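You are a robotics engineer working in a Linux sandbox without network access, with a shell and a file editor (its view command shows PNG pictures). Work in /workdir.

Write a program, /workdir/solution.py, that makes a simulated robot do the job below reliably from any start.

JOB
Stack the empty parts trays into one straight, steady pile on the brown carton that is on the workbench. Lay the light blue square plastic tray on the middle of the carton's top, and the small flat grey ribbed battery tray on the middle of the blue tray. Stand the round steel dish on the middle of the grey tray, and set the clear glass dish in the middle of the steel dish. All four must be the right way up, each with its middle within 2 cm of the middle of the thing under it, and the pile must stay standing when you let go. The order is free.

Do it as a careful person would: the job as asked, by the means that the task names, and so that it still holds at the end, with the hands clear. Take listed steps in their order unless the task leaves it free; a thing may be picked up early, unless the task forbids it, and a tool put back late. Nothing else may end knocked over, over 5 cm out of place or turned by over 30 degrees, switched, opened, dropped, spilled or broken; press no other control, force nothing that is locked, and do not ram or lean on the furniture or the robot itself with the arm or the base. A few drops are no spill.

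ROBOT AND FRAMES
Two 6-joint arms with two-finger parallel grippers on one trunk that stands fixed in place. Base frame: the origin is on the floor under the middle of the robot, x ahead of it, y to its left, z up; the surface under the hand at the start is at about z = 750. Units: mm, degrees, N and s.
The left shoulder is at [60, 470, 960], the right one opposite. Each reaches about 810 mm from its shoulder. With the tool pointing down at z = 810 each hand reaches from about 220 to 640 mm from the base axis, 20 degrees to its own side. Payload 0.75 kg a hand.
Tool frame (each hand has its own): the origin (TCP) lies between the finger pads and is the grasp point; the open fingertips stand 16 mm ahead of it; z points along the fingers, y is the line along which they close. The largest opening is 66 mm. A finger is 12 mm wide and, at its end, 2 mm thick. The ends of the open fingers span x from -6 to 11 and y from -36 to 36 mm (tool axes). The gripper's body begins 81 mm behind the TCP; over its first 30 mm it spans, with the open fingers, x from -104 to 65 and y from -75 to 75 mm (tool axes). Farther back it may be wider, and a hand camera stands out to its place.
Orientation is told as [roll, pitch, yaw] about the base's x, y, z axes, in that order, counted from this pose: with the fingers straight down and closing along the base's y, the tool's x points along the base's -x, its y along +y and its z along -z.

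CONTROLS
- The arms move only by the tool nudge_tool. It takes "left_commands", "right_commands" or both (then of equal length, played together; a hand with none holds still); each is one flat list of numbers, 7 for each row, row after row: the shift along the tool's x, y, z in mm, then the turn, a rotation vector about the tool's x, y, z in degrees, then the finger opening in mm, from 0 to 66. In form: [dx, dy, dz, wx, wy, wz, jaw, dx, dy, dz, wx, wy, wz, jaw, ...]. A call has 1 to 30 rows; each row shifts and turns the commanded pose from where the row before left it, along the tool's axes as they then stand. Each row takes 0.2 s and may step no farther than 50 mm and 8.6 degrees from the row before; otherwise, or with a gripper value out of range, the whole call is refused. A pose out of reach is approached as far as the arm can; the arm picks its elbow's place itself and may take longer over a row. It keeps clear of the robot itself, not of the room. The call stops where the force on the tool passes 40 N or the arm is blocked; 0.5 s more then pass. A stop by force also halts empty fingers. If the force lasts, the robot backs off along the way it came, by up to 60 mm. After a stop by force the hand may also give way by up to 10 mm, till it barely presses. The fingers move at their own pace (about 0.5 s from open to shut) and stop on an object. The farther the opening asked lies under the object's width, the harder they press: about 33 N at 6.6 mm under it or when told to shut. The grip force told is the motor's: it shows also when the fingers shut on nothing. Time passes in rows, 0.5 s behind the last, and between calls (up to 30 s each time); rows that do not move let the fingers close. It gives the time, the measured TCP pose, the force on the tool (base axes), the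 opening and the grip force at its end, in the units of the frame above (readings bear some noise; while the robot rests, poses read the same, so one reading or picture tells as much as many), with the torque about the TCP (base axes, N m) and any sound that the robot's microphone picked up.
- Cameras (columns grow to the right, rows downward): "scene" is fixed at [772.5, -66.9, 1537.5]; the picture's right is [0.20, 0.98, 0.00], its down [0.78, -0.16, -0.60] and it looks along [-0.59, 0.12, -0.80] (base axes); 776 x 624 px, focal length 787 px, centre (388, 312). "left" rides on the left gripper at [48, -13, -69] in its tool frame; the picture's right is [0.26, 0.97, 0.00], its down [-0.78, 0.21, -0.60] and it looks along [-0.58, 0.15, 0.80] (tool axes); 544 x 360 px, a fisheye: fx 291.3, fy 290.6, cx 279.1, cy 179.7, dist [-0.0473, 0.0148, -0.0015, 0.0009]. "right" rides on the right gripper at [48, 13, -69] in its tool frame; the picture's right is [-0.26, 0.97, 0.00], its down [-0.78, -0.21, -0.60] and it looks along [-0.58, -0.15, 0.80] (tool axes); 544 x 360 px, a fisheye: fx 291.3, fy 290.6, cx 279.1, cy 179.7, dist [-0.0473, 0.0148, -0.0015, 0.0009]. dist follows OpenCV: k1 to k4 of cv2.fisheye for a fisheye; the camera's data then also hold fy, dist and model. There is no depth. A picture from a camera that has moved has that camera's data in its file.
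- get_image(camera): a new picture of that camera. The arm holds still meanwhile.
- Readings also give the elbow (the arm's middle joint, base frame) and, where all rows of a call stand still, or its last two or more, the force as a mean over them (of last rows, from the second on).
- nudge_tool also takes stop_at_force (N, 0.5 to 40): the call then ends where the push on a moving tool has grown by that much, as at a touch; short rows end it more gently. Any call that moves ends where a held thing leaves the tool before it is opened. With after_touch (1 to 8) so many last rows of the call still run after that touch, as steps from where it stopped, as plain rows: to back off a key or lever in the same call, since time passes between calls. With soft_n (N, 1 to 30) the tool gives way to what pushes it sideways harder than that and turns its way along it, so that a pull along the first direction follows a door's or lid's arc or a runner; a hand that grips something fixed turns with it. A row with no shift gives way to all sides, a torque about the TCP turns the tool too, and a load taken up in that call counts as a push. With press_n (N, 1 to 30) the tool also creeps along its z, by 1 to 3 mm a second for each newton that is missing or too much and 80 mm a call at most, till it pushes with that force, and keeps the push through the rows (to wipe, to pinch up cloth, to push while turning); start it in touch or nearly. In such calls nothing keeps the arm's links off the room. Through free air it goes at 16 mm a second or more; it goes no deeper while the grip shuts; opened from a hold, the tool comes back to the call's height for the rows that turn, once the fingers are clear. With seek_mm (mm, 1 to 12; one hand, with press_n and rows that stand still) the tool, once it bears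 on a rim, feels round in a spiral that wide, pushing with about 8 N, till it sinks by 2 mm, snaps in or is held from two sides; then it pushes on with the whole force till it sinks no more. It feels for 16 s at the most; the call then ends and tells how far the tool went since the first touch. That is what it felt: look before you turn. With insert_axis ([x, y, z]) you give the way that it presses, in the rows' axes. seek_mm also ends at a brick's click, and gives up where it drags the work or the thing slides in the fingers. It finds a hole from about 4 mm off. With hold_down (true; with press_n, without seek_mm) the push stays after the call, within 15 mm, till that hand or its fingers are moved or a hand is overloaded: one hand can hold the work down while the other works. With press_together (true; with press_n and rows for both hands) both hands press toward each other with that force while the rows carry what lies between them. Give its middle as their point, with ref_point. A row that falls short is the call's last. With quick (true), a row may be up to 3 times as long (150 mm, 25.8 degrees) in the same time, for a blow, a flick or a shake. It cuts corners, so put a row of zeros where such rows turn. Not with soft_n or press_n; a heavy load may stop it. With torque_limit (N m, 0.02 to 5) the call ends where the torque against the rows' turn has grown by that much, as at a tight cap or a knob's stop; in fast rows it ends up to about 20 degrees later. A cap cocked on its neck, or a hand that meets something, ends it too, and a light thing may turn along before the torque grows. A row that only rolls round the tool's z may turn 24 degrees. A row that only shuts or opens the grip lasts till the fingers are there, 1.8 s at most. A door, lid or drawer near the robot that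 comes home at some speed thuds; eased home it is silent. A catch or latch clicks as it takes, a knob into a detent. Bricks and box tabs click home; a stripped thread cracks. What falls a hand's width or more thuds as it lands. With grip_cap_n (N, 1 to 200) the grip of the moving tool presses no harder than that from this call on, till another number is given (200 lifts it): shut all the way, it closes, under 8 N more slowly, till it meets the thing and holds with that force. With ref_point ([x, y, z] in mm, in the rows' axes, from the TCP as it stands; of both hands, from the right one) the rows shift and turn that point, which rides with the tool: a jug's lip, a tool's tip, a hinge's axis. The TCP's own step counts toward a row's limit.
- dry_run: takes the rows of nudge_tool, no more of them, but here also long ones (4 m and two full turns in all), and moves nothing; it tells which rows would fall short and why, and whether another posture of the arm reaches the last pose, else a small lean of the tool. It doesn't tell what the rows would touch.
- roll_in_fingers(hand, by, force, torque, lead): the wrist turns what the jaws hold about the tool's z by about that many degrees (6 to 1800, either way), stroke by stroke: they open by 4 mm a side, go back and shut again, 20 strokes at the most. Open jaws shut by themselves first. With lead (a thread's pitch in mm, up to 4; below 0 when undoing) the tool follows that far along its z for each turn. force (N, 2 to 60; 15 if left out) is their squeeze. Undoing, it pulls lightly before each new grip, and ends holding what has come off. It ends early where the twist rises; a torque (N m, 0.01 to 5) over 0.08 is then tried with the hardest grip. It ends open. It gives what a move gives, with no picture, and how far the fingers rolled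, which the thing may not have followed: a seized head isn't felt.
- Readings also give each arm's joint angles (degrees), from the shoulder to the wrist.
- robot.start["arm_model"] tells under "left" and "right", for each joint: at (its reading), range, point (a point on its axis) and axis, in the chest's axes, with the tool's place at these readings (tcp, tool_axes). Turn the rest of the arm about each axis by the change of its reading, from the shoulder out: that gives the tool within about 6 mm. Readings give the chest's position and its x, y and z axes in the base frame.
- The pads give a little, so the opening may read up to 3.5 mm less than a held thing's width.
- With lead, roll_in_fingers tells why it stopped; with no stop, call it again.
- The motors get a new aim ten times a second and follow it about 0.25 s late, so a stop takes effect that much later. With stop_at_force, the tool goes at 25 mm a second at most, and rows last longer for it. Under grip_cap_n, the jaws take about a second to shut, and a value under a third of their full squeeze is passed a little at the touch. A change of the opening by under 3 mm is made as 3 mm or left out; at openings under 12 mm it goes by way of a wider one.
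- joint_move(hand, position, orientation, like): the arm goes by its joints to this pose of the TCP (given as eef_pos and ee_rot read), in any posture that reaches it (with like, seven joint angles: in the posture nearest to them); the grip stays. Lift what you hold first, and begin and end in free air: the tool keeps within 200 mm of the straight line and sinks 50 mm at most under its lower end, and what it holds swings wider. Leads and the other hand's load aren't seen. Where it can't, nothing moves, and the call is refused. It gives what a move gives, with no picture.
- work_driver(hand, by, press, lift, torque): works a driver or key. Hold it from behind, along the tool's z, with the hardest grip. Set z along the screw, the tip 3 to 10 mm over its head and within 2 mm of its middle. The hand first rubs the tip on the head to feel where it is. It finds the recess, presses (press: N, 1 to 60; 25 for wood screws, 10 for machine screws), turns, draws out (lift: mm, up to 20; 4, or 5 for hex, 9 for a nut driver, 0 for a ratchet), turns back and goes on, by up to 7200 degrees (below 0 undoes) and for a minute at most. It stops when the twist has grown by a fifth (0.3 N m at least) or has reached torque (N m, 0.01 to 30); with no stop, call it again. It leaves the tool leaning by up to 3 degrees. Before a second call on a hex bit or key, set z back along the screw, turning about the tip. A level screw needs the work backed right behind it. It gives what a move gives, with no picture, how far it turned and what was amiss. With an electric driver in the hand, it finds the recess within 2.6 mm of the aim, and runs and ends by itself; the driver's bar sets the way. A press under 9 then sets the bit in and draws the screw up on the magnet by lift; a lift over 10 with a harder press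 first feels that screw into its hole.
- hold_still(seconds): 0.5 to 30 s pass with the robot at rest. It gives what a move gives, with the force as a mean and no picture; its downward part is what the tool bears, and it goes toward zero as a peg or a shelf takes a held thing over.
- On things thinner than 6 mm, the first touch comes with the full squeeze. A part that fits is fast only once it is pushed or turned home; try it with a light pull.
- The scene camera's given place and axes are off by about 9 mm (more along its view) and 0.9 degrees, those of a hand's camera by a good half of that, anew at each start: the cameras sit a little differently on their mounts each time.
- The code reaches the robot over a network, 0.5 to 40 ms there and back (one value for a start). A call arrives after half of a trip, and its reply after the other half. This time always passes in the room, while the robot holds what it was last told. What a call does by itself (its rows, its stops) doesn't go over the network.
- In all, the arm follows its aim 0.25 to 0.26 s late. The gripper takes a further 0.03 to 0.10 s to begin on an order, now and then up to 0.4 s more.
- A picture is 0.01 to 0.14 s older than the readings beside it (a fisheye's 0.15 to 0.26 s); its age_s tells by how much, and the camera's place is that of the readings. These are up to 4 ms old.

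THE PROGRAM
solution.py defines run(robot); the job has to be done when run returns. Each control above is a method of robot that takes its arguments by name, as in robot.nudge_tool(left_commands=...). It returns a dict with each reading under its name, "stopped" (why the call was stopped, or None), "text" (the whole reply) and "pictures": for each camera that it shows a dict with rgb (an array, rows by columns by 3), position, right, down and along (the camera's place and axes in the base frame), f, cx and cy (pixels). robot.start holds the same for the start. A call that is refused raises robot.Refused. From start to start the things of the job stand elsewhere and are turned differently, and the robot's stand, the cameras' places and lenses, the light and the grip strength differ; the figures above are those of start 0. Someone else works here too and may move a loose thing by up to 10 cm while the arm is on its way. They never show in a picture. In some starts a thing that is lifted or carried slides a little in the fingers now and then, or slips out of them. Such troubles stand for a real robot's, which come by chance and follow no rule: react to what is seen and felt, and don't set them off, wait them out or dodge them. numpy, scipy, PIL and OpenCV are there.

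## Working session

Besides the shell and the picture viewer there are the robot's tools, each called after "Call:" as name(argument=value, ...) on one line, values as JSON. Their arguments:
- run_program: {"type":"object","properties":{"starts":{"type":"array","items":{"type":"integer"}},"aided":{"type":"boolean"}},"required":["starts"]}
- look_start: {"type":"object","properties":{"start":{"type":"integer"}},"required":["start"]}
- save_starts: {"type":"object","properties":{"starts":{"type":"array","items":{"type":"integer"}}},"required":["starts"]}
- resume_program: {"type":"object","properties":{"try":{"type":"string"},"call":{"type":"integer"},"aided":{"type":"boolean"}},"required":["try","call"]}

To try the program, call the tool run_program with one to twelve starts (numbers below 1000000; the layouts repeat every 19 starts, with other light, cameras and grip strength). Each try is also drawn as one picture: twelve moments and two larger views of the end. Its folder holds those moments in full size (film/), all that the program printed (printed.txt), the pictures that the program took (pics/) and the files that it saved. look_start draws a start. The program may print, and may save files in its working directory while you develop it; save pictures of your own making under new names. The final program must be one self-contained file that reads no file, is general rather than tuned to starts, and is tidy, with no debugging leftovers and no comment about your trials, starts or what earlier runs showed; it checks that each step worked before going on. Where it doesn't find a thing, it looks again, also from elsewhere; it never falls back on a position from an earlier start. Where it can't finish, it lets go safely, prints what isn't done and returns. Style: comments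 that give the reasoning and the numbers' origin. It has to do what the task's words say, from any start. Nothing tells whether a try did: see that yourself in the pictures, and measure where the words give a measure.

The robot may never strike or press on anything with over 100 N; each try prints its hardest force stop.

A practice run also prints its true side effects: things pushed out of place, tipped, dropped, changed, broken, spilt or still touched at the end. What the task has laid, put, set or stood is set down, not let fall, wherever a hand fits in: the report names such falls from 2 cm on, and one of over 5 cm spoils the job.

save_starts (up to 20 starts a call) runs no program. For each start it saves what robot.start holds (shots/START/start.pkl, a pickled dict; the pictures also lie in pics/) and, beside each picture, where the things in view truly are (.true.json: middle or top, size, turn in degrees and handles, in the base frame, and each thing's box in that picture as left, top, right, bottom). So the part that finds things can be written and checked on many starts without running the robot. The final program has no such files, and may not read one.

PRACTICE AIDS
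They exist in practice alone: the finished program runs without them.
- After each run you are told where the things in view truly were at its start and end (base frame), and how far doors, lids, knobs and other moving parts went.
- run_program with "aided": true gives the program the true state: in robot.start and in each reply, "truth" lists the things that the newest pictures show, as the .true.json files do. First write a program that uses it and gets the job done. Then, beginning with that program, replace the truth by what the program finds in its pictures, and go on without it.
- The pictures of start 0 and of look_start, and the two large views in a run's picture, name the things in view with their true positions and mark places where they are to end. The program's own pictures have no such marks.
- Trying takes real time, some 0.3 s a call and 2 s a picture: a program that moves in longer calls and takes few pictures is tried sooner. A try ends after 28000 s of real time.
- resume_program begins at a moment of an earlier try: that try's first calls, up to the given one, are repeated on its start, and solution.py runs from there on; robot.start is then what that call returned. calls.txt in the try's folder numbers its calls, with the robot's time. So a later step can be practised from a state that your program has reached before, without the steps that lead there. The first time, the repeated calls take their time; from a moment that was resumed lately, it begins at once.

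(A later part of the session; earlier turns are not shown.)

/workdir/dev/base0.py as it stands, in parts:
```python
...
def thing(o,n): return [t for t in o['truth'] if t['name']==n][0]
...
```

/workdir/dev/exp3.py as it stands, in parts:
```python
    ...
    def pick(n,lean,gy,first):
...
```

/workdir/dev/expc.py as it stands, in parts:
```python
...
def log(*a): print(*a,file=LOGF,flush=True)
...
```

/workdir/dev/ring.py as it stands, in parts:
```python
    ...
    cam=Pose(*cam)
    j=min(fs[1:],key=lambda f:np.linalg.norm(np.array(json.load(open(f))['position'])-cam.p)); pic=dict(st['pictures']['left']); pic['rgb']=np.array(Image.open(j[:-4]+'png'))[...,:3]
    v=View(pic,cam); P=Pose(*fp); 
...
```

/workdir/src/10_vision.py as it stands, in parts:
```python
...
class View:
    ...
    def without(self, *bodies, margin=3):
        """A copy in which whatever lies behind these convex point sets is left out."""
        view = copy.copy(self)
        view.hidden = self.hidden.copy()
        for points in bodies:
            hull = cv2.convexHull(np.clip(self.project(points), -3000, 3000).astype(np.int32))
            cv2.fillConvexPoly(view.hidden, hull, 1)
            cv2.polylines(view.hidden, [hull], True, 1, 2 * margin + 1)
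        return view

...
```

View /workdir/pics/m.png

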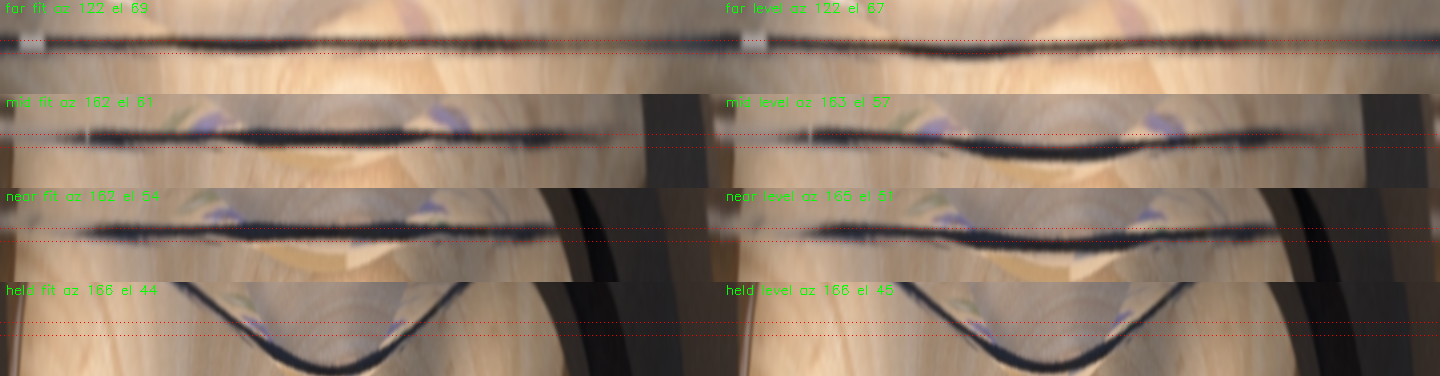

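```bash
cd /workdir; mkdir -p old; cp src/*.py old/; rm src/*.py
cat > src/10_geometry.py <<'EOF'
import copy
import itertools
from collections import namedtuple

import cv2
import numpy as np
from scipy.spatial.transform import Rotation

BENCH = 750.0
DOWN = np.diag([-1.0, 1.0, -1.0])


class Trouble(Exception):
    """A step did not work out; the message says what was seen or felt."""


def turn(vector):
    return Rotation.from_rotvec(vector, degrees=True).as_matrix()


def turn_of(R):
    return Rotation.from_matrix(R).as_rotvec(degrees=True)


def wrap(angle, period=360):
    return (angle + period / 2) % period - period / 2


class Pose:
    def __init__(self, R, p):
        self.R, self.p = np.array(R, float), np.array(p, float)

    def __matmul__(self, other):
        return Pose(self.R @ other.R, self.R @ other.p + self.p)

    def __call__(self, points):
        return np.asarray(points) @ self.R.T + self.p

    def inv(self):
        return Pose(self.R.T, -self.R.T @ self.p)

    def moved(self, step):
        """Shifted by step[:3] and turned about its own origin by step[3:], in outer axes."""
        return Pose(turn(step[3:]) @ self.R if len(step) > 3 else self.R, self.p + step[:3])

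    def raised(self, height):
        return self.moved([0, 0, height])

    def minus(self, other):
        return np.r_[self.p - other.p, turn_of(self.R @ other.R.T)]

    def beside(self, other):
        return np.linalg.norm(self.p[:2] - other.p[:2])

    @property
    def yaw(self):
        return np.degrees(np.arctan2(self.R[1, 0] - self.R[0, 1], self.R[0, 0] + self.R[1, 1]))

    @property
    def tilt(self):
        return np.degrees(np.arccos(np.clip(self.R[2, 2], -1, 1)))


def level(x, y, z, yaw=0):
    return Pose(turn([0, 0, yaw]), [x, y, z])


EOF
cat > src/20_things.py <<'EOF'
ANY, BLUER, LINE = range(3)


def segment(a, b, look=ANY, step=3):
    a, b = np.array(a, float), np.array(b, float)
    length = np.linalg.norm(b - a)
    n = max(2, round(length / step))
    points = a + (b - a) * ((np.arange(n) + 1) / (n + 1))[:, None]
    return np.column_stack([points, np.tile((b - a) / length, (n, 1)), np.full(n, look)])


def circle(radius, z, look=ANY, n=90):
    a = np.arange(n) * 2 * np.pi / n
    c, s, one = np.cos(a), np.sin(a), np.ones(n)
    return np.column_stack([radius * c, radius * s, z * one, -s, c, 0 * one, look * one])


def corners(hx, hy):
    return [(hx, -hy), (hx, hy), (-hx, hy), (-hx, -hy)]


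def rectangle(hx, hy, z):
    c = corners(hx, hy)
    return np.vstack([segment((*c[i - 1], z), (*c[i], z), step=1.5) for i in range(4)])


def box_edges(eye, hx, hy, height, look, creases):
    c = corners(hx, hy)
    facing = [eye[0] > hx, eye[1] > hy, eye[0] < -hx, eye[1] < -hy]
    edges = []
    for i in range(4):
        a, b = c[i], c[(i + 1) % 4]
        z = 0 if facing[i] else height
        edges.append(segment((*a, z), (*b, z), look))
        if facing[i] and creases:
            edges.append(segment((*a, height), (*b, height)))
        if facing[i] != facing[i - 1]:
            edges.append(segment((*a, 0), (*a, height), look))
    return np.vstack(edges)


Grip = namedtuple('Grip', 'walls slope tip depth opening shut width')


class Thing:
    round = False
    under = None

    def __str__(self):
        return self.name

    @property
    def radius(self):
        return self.half[0] if self.round else np.hypot(*self.half)

    def body(self, pose):
        outline = circle(self.half[0], 0, n=24)[:, :2] if self.round else corners(*self.half)
        return pose([(x, y, z) for x, y in outline for z in (0, self.height)])

    def gap(self, pose, points):
        """How far each point lies outside the thing, sideways or above."""
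        q = pose.inv()(points)
        side = np.hypot(q[:, 0], q[:, 1]) - self.half[0] if self.round else (np.abs(q[:, :2]) - self.half).max(1)
        return np.maximum(side, q[:, 2] - self.height)


class Carton(Thing):
    name, half, height, seat = 'carton', (55, 75), 50, 50
    top = rectangle(55, 75, 50)
    blueness = (-0.7, 0.02)

    def edges(self, eye, piled):
        return box_edges(eye, 55, 75, 50, ANY, True)


class BlueTray(Thing):
    name, half, height, seat = 'blue tray', (52, 45), 14, 8.5
    top = np.vstack([rectangle(52, 45, 14), rectangle(48, 41, 14)])
    blueness = (0.2, 1.2)
    grip = Grip({0: 43, 90: 50, 180: 43, 270: 50}, 0, 8, 5, 22, 0, (1.2, 6))

    def edges(self, eye, piled):
        return box_edges(eye, 51.8, 44.8, 13.8, BLUER, False)


class GreyTray(Thing):
    name, half, height, seat = 'grey tray', (32, 42), 8, 8
    top = np.vstack([segment((-32, y, 8), (32, y, 8), step=1.5) for y in (-41, -20.5, 0, 20.5, 41)]
                    + [segment((x, -42, 8), (x, 42, 8), step=1) for x in (-32, 32)])
    blueness = (0.12, 0.9)
    grip = Grip({0: 0, 180: 0}, 0, 2, 5, 60, 30, (38, 45))

    def edges(self, eye, piled):
        look = ANY if piled else BLUER
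        edges = []
        for s in (1, -1):
            z = 0 if s * eye[1] > 42 else 8
            edges.append(segment((-32, 42 * s, z), (32, 42 * s, z), look))
            z = 0 if s * eye[0] > 32 else 3
            edges.append(segment((32 * s, -42, z), (32 * s, 42, z), look))
        for y in (-20.5, 0, 20.5):
            y += np.sign(eye[1] - y)
            edges.append(segment((-32, y, 8), (32, y, 8), step=6))
        return np.vstack(edges)


class SteelDish(Thing):
    name, half, height, seat, round = 'steel dish', (45, 45), 25, 14.5, True
    top = circle(44.5, 25, n=180)
    blueness = (0.07, 1.2)
    grip = Grip({yaw: 42.5 for yaw in range(0, 360, 15)}, 18.5, 11, 14, 26, 0, (0.25, 5))

    def edges(self, eye, piled):
        return circle(45, 25, ANY if piled else BLUER)


class GlassDish(Thing):
    name, half, height, seat, round = 'glass dish', (42, 42), 32, None, True
    top = circle(41, 32, n=180)
    blueness = (-0.3, 0.2)
    grip = Grip({yaw: 40.5 for yaw in range(0, 360, 15)}, 2, 21, 11, 26, 0, (1, 6))

    def edges(self, eye, piled):
        return circle(40.5, 32, LINE)


class Reel(Thing):
    name, half, height, round = 'wire reel', (36, 36), 40, True


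ORDER = CARTON, BLUE, GREY, STEEL, GLASS = Carton(), BlueTray(), GreyTray(), SteelDish(), GlassDish()
REEL = Reel()
for lower, upper in zip(ORDER, ORDER[1:]):
    upper.under = lower


EOF
cat > src/30_vision.py <<'EOF'
WORKSPACE = np.array([[150, -560], [690, 560]])


def camera_of(picture):
    axes = np.column_stack([picture['right'], picture['down'], picture['along']])
    return Pose(Rotation.from_matrix(axes).as_matrix(), picture['position'])


def tints(colours):
    """Lightness, blueness and greenness as logarithms, so that exposure and colour cast only add to them."""
    r, g, b = np.moveaxis(np.log(colours), -1, 0)
    return np.stack([(r + g + b) / 3, b - r, g - (r + b) / 2], -1)


class View:
    def __init__(self, picture, camera, wood=None):
        self.rgb = cv2.GaussianBlur(picture['rgb'].astype(np.float32) + 16, (0, 0), 0.7)
        self.camera = camera
        self.f = np.array([picture['f'], picture.get('fy', picture['f'])])
        self.c = np.array([picture['cx'], picture['cy']])
        self.dist = picture['dist'] if picture.get('model') == 'fisheye' else None
        self.hidden = np.zeros(self.rgb.shape[:2], np.uint8)
        self.wood = wood

    def project(self, points):
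        q = (points - self.camera.p) @ self.camera.R
        if self.dist is None:
            return self.c + self.f * q[..., :2] / np.maximum(q[..., 2:], 1)
        r = np.hypot(q[..., :1], q[..., 1:2]) + 1e-9
        a = np.arctan2(r, q[..., 2:])
        return self.c + self.f * q[..., :2] / r * a * np.polyval([*self.dist[::-1], 1], a * a)

    def colours(self, px):
        px = px.astype(np.float32)
        return cv2.remap(self.rgb, px[..., 0], px[..., 1], cv2.INTER_LINEAR, borderMode=cv2.BORDER_REPLICATE)

    def free(self, px):
        h, w = self.hidden.shape
        ij = np.round(px).astype(int)
        inner = np.clip(ij, 3, [w - 4, h - 4])
        return (ij == inner).all(-1) & (self.hidden[inner[..., 1], inner[..., 0]] == 0)

    def tints_at(self, points):
        px = self.project(points)
        return tints(self.colours(px[None])[0])[self.free(px)]

    def without(self, *bodies):
        """A copy in which whatever lies behind these convex point sets is left out."""
        view = copy.copy(self)
        view.hidden = self.hidden.copy()
        for points in bodies:
            hull = cv2.convexHull(np.clip(self.project(points), -3000, 3000).astype(np.int32))
            cv2.fillConvexPoly(view.hidden, hull, 1)
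            cv2.polylines(view.hidden, [hull], True, 1, 7)
        return view

    def bench_tint(self):
        seen = self.tints_at(np.array([(x, y, BENCH) for x in range(250, 650, 8) for y in range(-450, 450, 8)]))
        return np.median(seen[seen[:, 0] >= np.median(seen[:, 0]) - 0.3], axis=0)


def edge_peaks(view, px, normal, look, reach):
    k = np.arange(-reach - 4, reach + 4.1, 0.5)
    at = px[:, None] + k[None, :, None] * normal[:, None]
    profile = view.colours(at)
    slope = ((profile[:, 2:] - profile[:, :-2]) / cv2.blur(profile, (21, 1))[:, 1:-1])[:, 6:-6]
    bluer = slope[..., 2] - slope[..., 0]
    light = np.log(profile.mean(2))
    left, right = light[:, :-14], light[:, 14:]
    line = (np.minimum(left, right) + (left + right) / 2) / 2 - light[:, 7:-7]
    response = np.choose(look.astype(int)[:, None], [np.sqrt((slope ** 2).mean(2) + bluer ** 2), 1.5 * bluer, 0.5 * line])
    a, b, c = response[:, :-2], response[:, 1:-1], response[:, 2:]
    peak = (b > a) & (b >= c) & (b > 0) & view.free(at[:, 8:-8])
    where = k[8:-8] + 0.25 * (a - c) / np.minimum(a - 2 * b + c, -1e-6) * peak
    return where, peak * b ** 2 / (b ** 2 + 0.06 ** 2)


Fit = namedtuple('Fit', 'pose score seen weight')


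def fit(view, edges, pose, sigma, reaches, expected=None):
    expected = expected or pose
    prior = np.diag(1 / np.array(sigma, float) ** 2)
    for reach in reaches:
        model = edges(pose.inv()(view.camera.p))
        centre = view.project(pose(model[:, :3].mean(0)))
        free = view.free(view.project(pose(model[:, :3])))
        if free.sum() < 12:
            return Fit(pose, 0, 0, prior)
        points, along, look = pose(model[free, :3]), model[free, 3:6] @ pose.R.T, model[free, 6]
        px = view.project(points)
        normal = (view.project(points + 0.1 * along) - px)[:, ::-1] * [1, -1]
        normal /= np.linalg.norm(normal, axis=1, keepdims=True) + 1e-9
        normal *= np.where(((centre - px) * normal).sum(1, keepdims=True) < 0, -1, 1)
        where, strength = edge_peaks(view, px, normal, look, reach)
        by_shift = np.column_stack([((view.project(points + 0.1 * e) - px) * normal).sum(1) * 10 for e in np.eye(3)])
        J = np.hstack([by_shift, np.radians(np.cross(points - pose.p, by_shift))])
        pull = prior @ expected.minus(pose)
        step = np.zeros(6)
        for spread in reach * np.linspace(0.6, 0.35, 8):
            w = strength ** 2 * np.exp(-0.5 * ((where - (J @ step)[:, None]) / spread) ** 2)
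            total = w.sum(1)
            trust = total / (total + 0.15) / (spread + 0.8) ** 2
            weight = J.T @ (J * trust[:, None]) + prior
            step = np.linalg.solve(weight, J.T @ (trust * (w * where).sum(1) / (total + 1e-9)) + pull)
        pose = pose.moved(step)
    hit = (strength * np.exp(-0.5 * (where - (J @ step)[:, None]) ** 2)).max(1)
    return Fit(pose, hit.mean(), free.mean(), weight)


def track(view, thing, expected, sigma, piled=False, nudges=()):
    """The best fit close to an expected pose; further fits start from that pose moved by each nudge."""
    def edges(eye):
        return thing.edges(eye, piled)
    fits = [fit(view, edges, expected, sigma, (4, 3, 2))]
    fits += [fit(view, edges, expected.moved(nudge), sigma, (16, 9, 5, 3, 2), expected) for nudge in [(0, 0, 0), *nudges]]
    return max(fits, key=lambda f: f.score * f.seen ** 0.25)


def around(distance):
    return [(distance * x, distance * y, 0) for x, y in ((1, 0), (-1, 0), (0, 1), (0, -1))]


def likely_poses(view, thing, z, region, count):
    xs, ys = (np.arange(low - thing.radius, high + thing.radius, 1.5) for low, high in np.transpose(region))
    px = view.project(np.stack(np.broadcast_arrays(xs[:, None], ys[None], z + thing.height), -1))
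    gx, gy = np.gradient(tints(view.colours(px))[..., :2] * view.free(px)[..., None], axis=(0, 1))
    inner = cv2.erode(view.free(px).astype(np.uint8), None)
    xx, yy, xy = ((a * b).sum(2) * inner for a, b in ((gx, gx), (gy, gy), (gx, gy)))
    field = np.dstack([xx - yy, 2 * xy]) / (xx + yy + 0.04 ** 2)[..., None]
    field = cv2.GaussianBlur(field, (0, 0), 1)[::2, ::2].astype(np.float32)
    yaws = np.arange(0, 1 if thing.round else 180, 5)
    half = int(thing.radius / 3) + 2
    match = []
    for yaw in yaws:
        R = turn([0, 0, yaw])
        cells, along = np.round(thing.top[:, :3] @ R[:2].T / 3).astype(int) + half, thing.top[:, 3:6] @ R[:2].T
        template = np.zeros((2 * half + 1, 2 * half + 1, 2), np.float32)
        np.add.at(template, tuple(cells.T), np.c_[along[:, 1] ** 2 - along[:, 0] ** 2, -2 * along.prod(1)])
        match.append(sum(cv2.filter2D(field[..., c], -1, template[..., c], borderType=cv2.BORDER_CONSTANT)
                         for c in (0, 1)))
    match = np.array(match)[:, half:-half, half:-half]
    for _ in range(count):
        a, i, j = np.unravel_index(match.argmax(), match.shape)
        yield level(xs[2 * (i + half)], ys[2 * (j + half)], z, yaws[a])
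        match[np.abs(wrap(yaws - yaws[a], 180)) < 30, max(0, i - 4):i + 5, max(0, j - 4):j + 5] = -np.inf


def colour_cues(view, thing, pose):
    grid = np.mgrid[-0.7:0.7:15j, -0.7:0.7:15j].reshape(2, -1).T * thing.half
    inside = view.tints_at(pose(np.c_[grid, np.full(len(grid), thing.height)]))
    rim = view.tints_at(pose(np.vstack([circle(r, thing.height)[:, :3] for r in range(36, 47, 2)])))
    if len(inside) < 20 or len(rim) < 20:
        return None
    light, blue, green = np.median(inside, axis=0)
    return blue - view.wood[1], green - view.wood[2], rim[:, 0].mean() - light


def has_its_colour(view, thing, pose):
    cues = colour_cues(view, thing, pose)
    return (cues is not None and thing.blueness[0] < cues[0] < thing.blueness[1] and abs(cues[1]) < 0.12
            and (thing is not GLASS or cues[2] > -0.45))


def search(view, thing, z, region=WORKSPACE, piled=False):
    """All plausible fits of the thing standing at height z."""
    tilt = 0.7 if thing is GLASS else 2.5
    fits = [fit(view, lambda eye: thing.edges(eye, piled), pose, (10, 10, 7, tilt, tilt, 5), (8, 5, 3, 2))
            for pose in likely_poses(view, thing, z, region, 6)]
    return [f for f in fits if f.score > 0.5 and f.seen > 0.5 and (piled or has_its_colour(view, thing, f.pose))]


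def is_bare(view, centre, radius):
    points = np.vstack([circle(r, 0, n=int(r * 2))[:, :3] for r in np.arange(3, radius, 3)]) + centre
    seen = view.tints_at(points)
    odd = (np.abs(seen[:, 1:] - view.wood[1:]) > [0.22, 0.1]).any(1) | (seen[:, 0] < np.median(seen[:, 0]) - 0.45)
    return len(seen) > 0.8 * len(points) and odd.mean() < 0.01


EOF
cat > src/40_arm.py <<'EOF'
MOUNT = {side: Pose(Rotation.from_matrix(np.transpose([[0.256 * s, 0.967, 0], [-0.775, 0.205 * s, -0.598],
                                                       [-0.578, 0.153 * s, 0.802]])).as_matrix(),
                    [47.5, -12.7 * s, -69.3])
         for side, s in (('left', 1), ('right', -1))}
TIP_NEAR, TIP_FAR, TIP_BACK = (8.5, 0, 15.3), (-1.4, 0, 15.3), (8.5, 1.7, 15.3)
BACK_EDGE, FAR_EDGE = (14.3, 14.8, -14), (-15.4, 3.9, -24)
FINGER_WEDGE = [TIP_NEAR, TIP_FAR, TIP_BACK, BACK_EDGE, FAR_EDGE, (18, 25, -34), (16, 2, -34), (-28, 6, -60)]
FINGER_ROOT = [(x, y, z) for x, z in ((22, -31), (29, -40), (28, -56), (0, -60)) for y in (1, 14, 27)]
HAND_BODY = ([(x, y, -81) for x in (-35, 35) for y in (-75, -40, 0, 40, 75)]
             + [(x, y, -81) for x in (-104, 65) for y in (-30, 30)] + [(48, 0, -60), (40, 0, -140)])
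REACH = 578


def on_finger(points, opening, side):
    return (np.array(points, float) + [0, opening / 2, 0]) * [1, side, 1]


class Arm:
    JOINTS = [0, 1, 3, 4, 5, 6]
    LAG = np.array([[-0.2, -1.8, -0.4, 0.05, -0.35, -0.3], [0.1, 0.65, 0.5, 0.35, 0.2, 0.1]])

    def __init__(self, robot, side):
        self.robot, self.side = robot, side
        self.sign = 1 if side == 'left' else -1
        model = robot.start['arm_model'][side]
        chest = Pose(np.transpose(robot.start['chest axes']), robot.start['chest position'])
        self.home = np.array(model['at'])[self.JOINTS]
        self.points = chest(np.array(model['point'])[self.JOINTS])
        self.axes = np.array(model['axis'])[self.JOINTS] @ chest.R.T
        self.axes /= np.linalg.norm(self.axes, axis=1, keepdims=True)
        self.home_tool = chest @ Pose(Rotation.from_matrix(np.transpose(model['tool_axes'])).as_matrix(), model['tcp'])
        self.shoulder = self.points[1]
        self.links = np.linalg.norm(np.diff([*self.points[[1, 2, 4]], self.home_tool.p], axis=0), axis=1)
        self.lag = self.LAG.copy()
        self.bias = np.zeros(6)
        J = self.forward(self.home)[1]
        self.bias_cov = np.linalg.inv(np.diag(1 / np.array([1.5, 1.5, 1.5, 3, 2, 3.5]) ** 2) + J[:3].T @ J[:3] / 6 ** 2)
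        self.read(robot.start)
        self.command = self.forward(self.q)[0]
        self.jaw = 66
        self.mount = self.find_mount(robot.start['pictures'][side])
        self.wood = None
        self.wood = self.view(robot.start['pictures'][side]).bench_tint()

    def forward(self, q):
        so_far, points, axes = Pose(np.eye(3), np.zeros(3)), [], []
        for point, axis, angle in zip(self.points, self.axes, q - self.home):
            points.append(so_far(point))
            axes.append(so_far.R @ axis)
            R = turn(axis * angle)
            so_far = so_far @ Pose(R, point - R @ point)
        tool = so_far @ self.home_tool
        return tool, np.hstack([np.radians(np.cross(axes, tool.p - points)), axes]).T

    def inverse(self, pose, q):
        for _ in range(40):
            tool, J = self.forward(q)
            error = pose.minus(tool)
            if np.abs(error).max() < 0.01:
                break
            step = np.linalg.solve(J.T @ J + 0.01 * np.eye(6), J.T @ error)
            q = q + step * min(1, 15 / np.abs(step).max())
        return q

    def wrist(self, tool):
        """The wrist's centre as seen from the shoulder."""
        return tool.p - self.links[2] * tool.R[:, 2] - self.shoulder

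    def azimuth(self, point):
        return np.degrees(np.arctan2(*(point - self.shoulder)[1::-1]))

    def posture(self, tool):
        """Distance from shoulder to wrist, and the forearm's roll, the wrist's bend and the hand's spin."""
        wrist = self.wrist(tool)
        distance = np.linalg.norm(wrist)
        upper, fore, _ = self.links
        droop = np.arccos(np.clip((fore ** 2 + distance ** 2 - upper ** 2) / (2 * fore * distance), -1, 1))
        forearm = Rotation.from_euler('ZY', [np.arctan2(wrist[1], wrist[0]), droop - np.arcsin(wrist[2] / distance)])
        hand = Rotation.from_matrix(tool.R[:, ::-1] * [1, 1, -1])
        return (distance, *(forearm.inv() * hand).as_euler('XYX', degrees=True))

    def within_reach(self, tool):
        wrist = self.wrist(tool)
        return tool.moved(wrist * min(0, (REACH + 10) / np.linalg.norm(wrist) - 1))

    def read(self, reply):
        R = Rotation.from_euler('xyz', reply[self.side + '_ee_rot'], degrees=True).as_matrix() @ DOWN
        joints = np.array(reply[self.side + '_joint angles'])[self.JOINTS]
        self.q = self.inverse(Pose(R, reply[self.side + '_eef_pos']), joints)
        self.opening = reply[self.side + '_width']

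    @property
    def tool(self):
        return self.forward(self.q + self.bias)[0]

    def send(self, pose, jaw=None, speed=120, rest=1):
        self.jaw = self.jaw if jaw is None else jaw
        shift, spin = pose.p - self.command.p, turn_of(self.command.R.T @ pose.R)
        n = int(max(1, np.ceil(np.linalg.norm(shift) / (0.2 * speed)), np.ceil(np.linalg.norm(spin) / 6)))
        rows = [[*(self.command.R @ turn(spin * i / n)).T @ shift / n, *spin / n, self.jaw] for i in range(n)]
        rows += [[0] * 6 + [self.jaw]] * rest
        for i in range(0, len(rows), 30):
            flat = [float(v) for row in rows[i:i + 30] for v in row]
            reply = self.robot.nudge_tool(**{self.side + '_commands': flat})
            self.read(reply)
            if reply['stopped']:
                self.command = self.forward(self.q)[0]
                raise Trouble(f"the {self.side} arm was stopped: {reply['stopped']}")
        self.command = pose

    def move(self, pose, jaw=None, speed=120, within=None, touching=False):
        pose = self.within_reach(pose)
        goal = self.inverse(pose, self.q + self.bias) - self.bias
        aim, joints, way = self.inverse(self.command, self.q), np.arange(6), np.full(6, -1)
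        for _ in range(5 if within else 1):
            start, error, before = self.q, goal - self.q, way
            way = (error > 0).astype(int)
            fresh = np.where(way == before, aim + error, goal + self.lag[way, joints])
            aim = np.where(np.abs(error) > [0.04, 0.05, 0.08, 0.15, 0.15, 0.3], fresh, aim)
            self.send(self.forward(aim)[0], jaw, speed)
            if not touching:
                lag = np.clip(aim - self.q, self.LAG[way, joints] - 0.9, self.LAG[way, joints] + 0.9)
                self.lag[way, joints] += 0.5 * (lag - self.lag[way, joints]) * (np.abs(self.q - start) > 0.8)
                aim = self.q + np.clip(aim - self.q, self.LAG[0] - 1.3, self.LAG[1] + 1.3)
                self.command = self.forward(aim)[0]
            if within and np.linalg.norm(self.tool.p - pose.p) < within:
                break

    def set_jaw(self, jaw):
        self.send(self.command, jaw, rest=4)

    def relax(self):
        """Takes the spring load out of the joints by commanding the very pose that they have."""
        self.send(self.forward(self.q)[0], speed=40)

    def view(self, picture):
        tool = self.tool
        fingers = [tool(on_finger(part, self.opening, s)) for part in (FINGER_WEDGE, FINGER_ROOT) for s in (1, -1)]
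        return View(picture, tool @ self.mount, self.wood).without(*fingers)

    def look(self):
        picture = self.robot.get_image(camera=self.side)['pictures'][self.side]
        self.q = self.inverse(camera_of(picture) @ MOUNT[self.side].inv(), self.q)
        return self.view(picture)

    def find_mount(self, picture):
        lines = (TIP_BACK, BACK_EDGE), (TIP_NEAR, TIP_FAR), (TIP_FAR, FAR_EDGE)
        edges = np.vstack([segment(*on_finger(line, self.opening, s), step=1.5) for line in lines for s in (1, -1)])
        view = View(picture, MOUNT[self.side])
        fits = [fit(view, lambda eye: edges, level(*start), (6, 6, 6, 0.4, 0.4, 0.4), (24, 12, 6, 3, 2), level(0, 0, 0))
                for start in itertools.product((-6, 6), repeat=3)]
        return max(fits, key=lambda f: f.score).pose.inv() @ MOUNT[self.side]

    def learn_level(self, view, found, z):
        tool, J = self.forward(self.q + self.bias)
        H = np.vstack([J[2] + np.radians(np.cross(J[3:].T, found.pose.p - tool.p))[:, 2], J[3], J[4]])
        error = level(*found.pose.p[:2], z, found.pose.yaw).minus(found.pose)[2:5]
        cov = self.bias_cov + 0.1 ** 2 * np.eye(6)
        noise = 2 * np.linalg.inv(found.weight)[2:5, 2:5] + np.diag([2.0, 0.4, 0.4]) ** 2
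        surprise = np.linalg.inv(H @ cov @ H.T + noise)
        if error @ surprise @ error > 25:
            return found.pose
        gain = cov @ H.T @ surprise
        self.bias = self.bias + gain @ error
        self.bias_cov = cov - gain @ H @ cov
        view.camera = self.tool @ self.mount
        pose = self.tool @ tool.inv() @ found.pose
        return level(*pose.p[:2], z, pose.yaw)


EOF
cat > src/50_plan.py <<'EOF'
LEANS = (5, 14, 22, 29, 35, 41, 47)
PLATFORM_FRONT, PLATFORM_TOP = 185, 850

Plan = namedtuple('Plan', 'cost arm grasp way_out goal')
NO_PLAN = Plan(np.inf, None, None, None, None)


def grasp_pose(thing, arm, lean, wall):
    """The tool's pose in the thing's frame, and the direction along the wall in which the fingers come and go."""
    grip, side = thing.grip, level(0, 0, 0, wall)
    roll = turn([arm.sign * grip.slope, 0, 0])
    R = roll @ turn([0, -lean, 0]) @ DOWN
    p = [0, -arm.sign * grip.walls[wall], 0] - R @ [3.5, 0, 15.3 - grip.depth / 2]
    p[2] = grip.tip - min((R @ TIP_NEAR)[2], (R @ TIP_FAR)[2])
    return side @ Pose(R, p), side.R @ roll[:, 2]


def strain(arm, tool):
    distance, roll, bend, spin = arm.posture(tool)
    if distance > REACH or bend < 18 or abs(roll) > 100 or abs(spin) > 150:
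        return np.inf
    return (max(0, distance - 500) / 55) ** 2 + (max(0, 40 - bend) / 15) ** 2 + (roll / 80) ** 2 + (spin / 110) ** 2


def crowding(tool, opening, obstacles):
    points = tool(np.vstack([HAND_BODY, *(on_finger(FINGER_WEDGE + FINGER_ROOT, opening, s) for s in (1, -1))]))
    gaps = [np.maximum(points[:, 0] - PLATFORM_FRONT, points[:, 2] - PLATFORM_TOP), points[:len(HAND_BODY), 2] - BENCH - 10]
    gap = np.concatenate(gaps + [thing.gap(pose, points) for thing, pose in obstacles]).min()
    return np.inf if gap < 3 else (max(0, 25 - gap) / 10) ** 2


def best_plan(arms, thing, start, goals, where):
    """The cheapest way to take the thing from start to one of the goals, given as (pose, extra cost)."""
    def cost_at(arm, pose, grasp):
        cost = strain(arm, pose @ grasp)
        if cost < np.inf:
            cost = (cost + strain(arm, (pose @ grasp).raised(60))) / 2
            beside = [(other, at) for other, at in where.items() if other is not thing and at.beside(pose) > 40]
            cost += crowding(pose @ grasp, thing.grip.opening, beside)
        return cost

    plans = []
    for arm, lean in itertools.product(arms, LEANS):
        grasps = [grasp_pose(thing, arm, lean, wall) for wall in thing.grip.walls]
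        picks = sorted(((cost_at(arm, start, grasp), grasp, way) for grasp, way in grasps), key=lambda pick: pick[0])
        plans += [Plan(cost + cost_at(arm, goal, grasp) + extra + (lean / 28) ** 2, arm, grasp, way, goal)
                  for cost, grasp, way in picks[:3] if cost < np.inf for goal, extra in goals]
    for plan in sorted((plan for plan in plans if plan.cost < np.inf), key=lambda plan: plan.cost):
        first, last = start @ plan.grasp, plan.goal @ plan.grasp
        first.p[2] = last.p[2] = max(first.p[2], last.p[2]) + 40
        if all(strain(plan.arm, plan.arm.within_reach(first.moved(part * last.minus(first))).moved(-plan.arm.wrist(first) / 50)) < np.inf
               for part in (0.2, 0.4, 0.6, 0.8)):
            return plan
    return NO_PLAN


def seats(thing, under):
    """The poses in which the thing sits on the middle of the one under it, which has the pose given."""
    yaws = (under.yaw + 90, under.yaw - 90) if thing is GREY else under.yaw + np.arange(0, 360, 15)
    return [level(*under.p[:2], under.p[2] + thing.under.seat, yaw) for yaw in yaws]


def look_pose(arm, point, distance):
    for lean in (10, 20, 30, 40):
        R = turn([0, 0, arm.azimuth(point)]) @ turn([0, -lean, 0]) @ DOWN
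        tool = Pose(R, point - R @ (arm.mount.p + distance * np.array([-0.37, 0.1 * arm.sign, 0.92])))
        if np.linalg.norm(arm.wrist(tool)) < REACH - 15:
            break
    return tool


EOF
cat > dev/lib.py <<'EOF'
import glob,pickle,json,time,sys
exec(''.join(open(f).read() for f in sorted(glob.glob('/workdir/src/*.py'))))
np.set_printoptions(precision=2,suppress=True,linewidth=200)
NAME={BLUE:'board holder',GREY:'battery tray',STEEL:'steel parts dish',GLASS:'glass dish',CARTON:'sensor board carton',REEL:'wire reel'}
class Rb:
    def __init__(s,n): s.start=pickle.load(open(f'/workdir/shots/{n}/start.pkl','rb'))
def truth(n):
    T={t['name']:t for c in('left','right','scene') for t in json.load(open(f'/workdir/shots/{n}/pics/000_{c}.true.json'))['things']}
    return {k:level(*T[v]['centre'][:2],T[v]['foot_top_z'][0],T[v]['yaw']) for k,v in NAME.items() if v in T}
EOF
cat > dev/t2.py <<'EOF'
exec(open('dev/lib.py').read())
r=Rb(0); arms=[Arm(r,s) for s in('left','right')]
print(arms[0].posture(arms[0].tool),arms[0].q,arms[0].links,arms[0].wood)
for s in range(19):
    W=truth(s); o='%2d'%s; t0=time.time()
    for th in ORDER[1:]:
        goals=[(g,0) for g in seats(th,W[th.under])]
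        if th is BLUE:
            ex=[best_plan(arms,GREY,W[GREY],[(h,0) for h in seats(GREY,g)],W).cost for g,_ in goals[:12]]*2
            goals=[(g,min(e,8)) for (g,_),e in zip(goals,ex)]
        p=best_plan(arms,th,W[th],goals,W)
        if p.arm is None: o+=' | %s NONE'%th.name[:5]; W[th]=goals[0][0]; continue
        lean=np.degrees(np.arcsin(-p.grasp.R[2,0]/np.cos(np.radians(th.grip.slope))))
        a,b=p.arm.posture(W[th]@p.grasp),p.arm.posture(p.goal@p.grasp)
        o+=' | %s %.1f L%2d d%d,%d b%d,%d'%(p.arm.side[0],p.cost,abs(round(lean)),a[0],b[0],a[2],b[2]); W[th]=p.goal
        if th is BLUE: o+=' y%d'%wrap(p.goal.yaw-W[CARTON].yaw,90)
    print(o,'%.1fs'%(time.time()-t0))
EOF
python3 dev/t2.py
```

```text
(np.float64(496.98412578225106), np.float64(-0.024138421558557197), np.float64(81.1213021823117), np.float64(-39.60641777181942)) [39.67 18.38 80.98  0.06 81.18 39.54] [305.91 299.98 199.71] [ 5.29 -0.32  0.01]
 0 | l 3.5 L 5 d409,511 b45,62 y-29 | l 2.8 L14 d574,511 b67,51 | r 1.0 L 5 d376,534 b38,50 | l 0.7 L 5 d441,522 b47,65 0.8s
 1 | l 4.8 L14 d353,510 b31,49 y-45 | r 4.1 L29 d509,557 b75,42 | r 1.7 L14 d430,546 b42,48 | l 1.3 L 5 d483,519 b58,65 1.2s
 2 | l 8.3 L29 d449,551 b33,41 y29 | r 5.6 L29 d473,563 b33,45 | r 1.9 L14 d402,546 b46,48 | l 2.8 L29 d509,557 b34,46 1.0s
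 3 | l 9.5 L22 d481,541 b39,46 y-14 | r 8.3 L41 d418,567 b23,33 | r 3.7 L29 d418,560 b53,40 | l 2.3 L22 d406,542 b39,53 1.0s
 4 | l 2.1 L 5 d358,426 b39,48 y15 | l 1.9 L 5 d514,455 b56,53 | r 3.1 L14 d451,563 b69,52 | l 0.8 L 5 d320,452 b31,56 1.2s
 5 | l 7.2 L22 d468,524 b39,43 y30 | r 6.0 L41 d452,568 b28,33 | r 3.7 L29 d426,561 b55,40 | l 1.6 L22 d428,525 b35,50 1.1s
 6 | l 4.4 L14 d439,493 b40,47 y0 | r 4.5 L29 d535,555 b44,42 | r 1.7 L 5 d383,552 b38,54 | l 0.3 L 5 d347,501 b34,62 1.0s
 7 | l 2.9 L14 d395,531 b35,53 y-45 | r 2.0 L22 d462,547 b34,48 | r 1.2 L14 d517,512 b70,41 | l 1.0 L 5 d323,532 b32,68 1.3s
 8 | l 8.1 L 5 d404,500 b44,57 y15 | grey  NONE | l 2.3 L22 d453,457 b36,40 | l 0.4 L 5 d316,497 b32,61 1.3s
 9 | l 3.3 L 5 d469,440 b52,51 y-15 | l 2.9 L22 d562,420 b60,34 | r 4.5 L35 d472,569 b62,35 | l 0.2 L 5 d353,468 b35,58 1.4s
10 | l 5.0 L14 d422,512 b39,50 y-30 | r 4.4 L35 d441,565 b39,37 | r 3.1 L22 d366,562 b49,45 | l 0.8 L 5 d316,521 b32,65 1.0s
11 | l 1.4 L 5 d409,490 b45,56 y-45 | r 1.2 L14 d382,528 b28,53 | r 0.5 L 5 d367,493 b48,48 | l 1.2 L 5 d322,474 b36,59 1.1s
12 | l 3.3 L 5 d409,487 b45,56 y-30 | r 3.0 L22 d428,539 b60,46 | r 0.8 L 5 d332,520 b42,49 | l 0.3 L 5 d342,472 b36,58 1.0s
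13 | l 4.8 L22 d468,537 b39,45 y15 | r 3.3 L29 d433,534 b30,40 | r 1.0 L 5 d364,523 b43,48 | l 2.0 L22 d407,537 b36,51 1.1s
14 | l 4.5 L14 d422,507 b39,49 y-30 | r 4.0 L35 d430,550 b39,33 | r 2.2 L14 d397,557 b38,50 | l 0.6 L 5 d512,513 b58,64 1.8s
15 | l 6.6 L14 d422,502 b39,48 y-45 | r 6.2 L41 d494,561 b42,29 | r 3.4 L29 d460,559 b58,38 | l 0.4 L 5 d390,511 b40,64 1.4s
16 | l 3.7 L22 d398,521 b31,42 y29 | r 2.3 L22 d447,553 b34,49 | r 0.9 L 5 d396,526 b42,49 | l 1.6 L14 d458,536 b50,59 1.1s
17 | l 5.2 L22 d398,533 b31,44 y44 | r 3.6 L29 d441,566 b35,44 | r 2.2 L14 d357,554 b41,49 | l 1.7 L14 d413,550 b34,62 1.1s
18 | l 4.3 L14 d439,507 b40,49 y44 | r 3.9 L35 d443,552 b36,35 | r 2.2 L14 d417,555 b42,50 | l 0.5 L 5 d372,517 b36,65 1.0s
```

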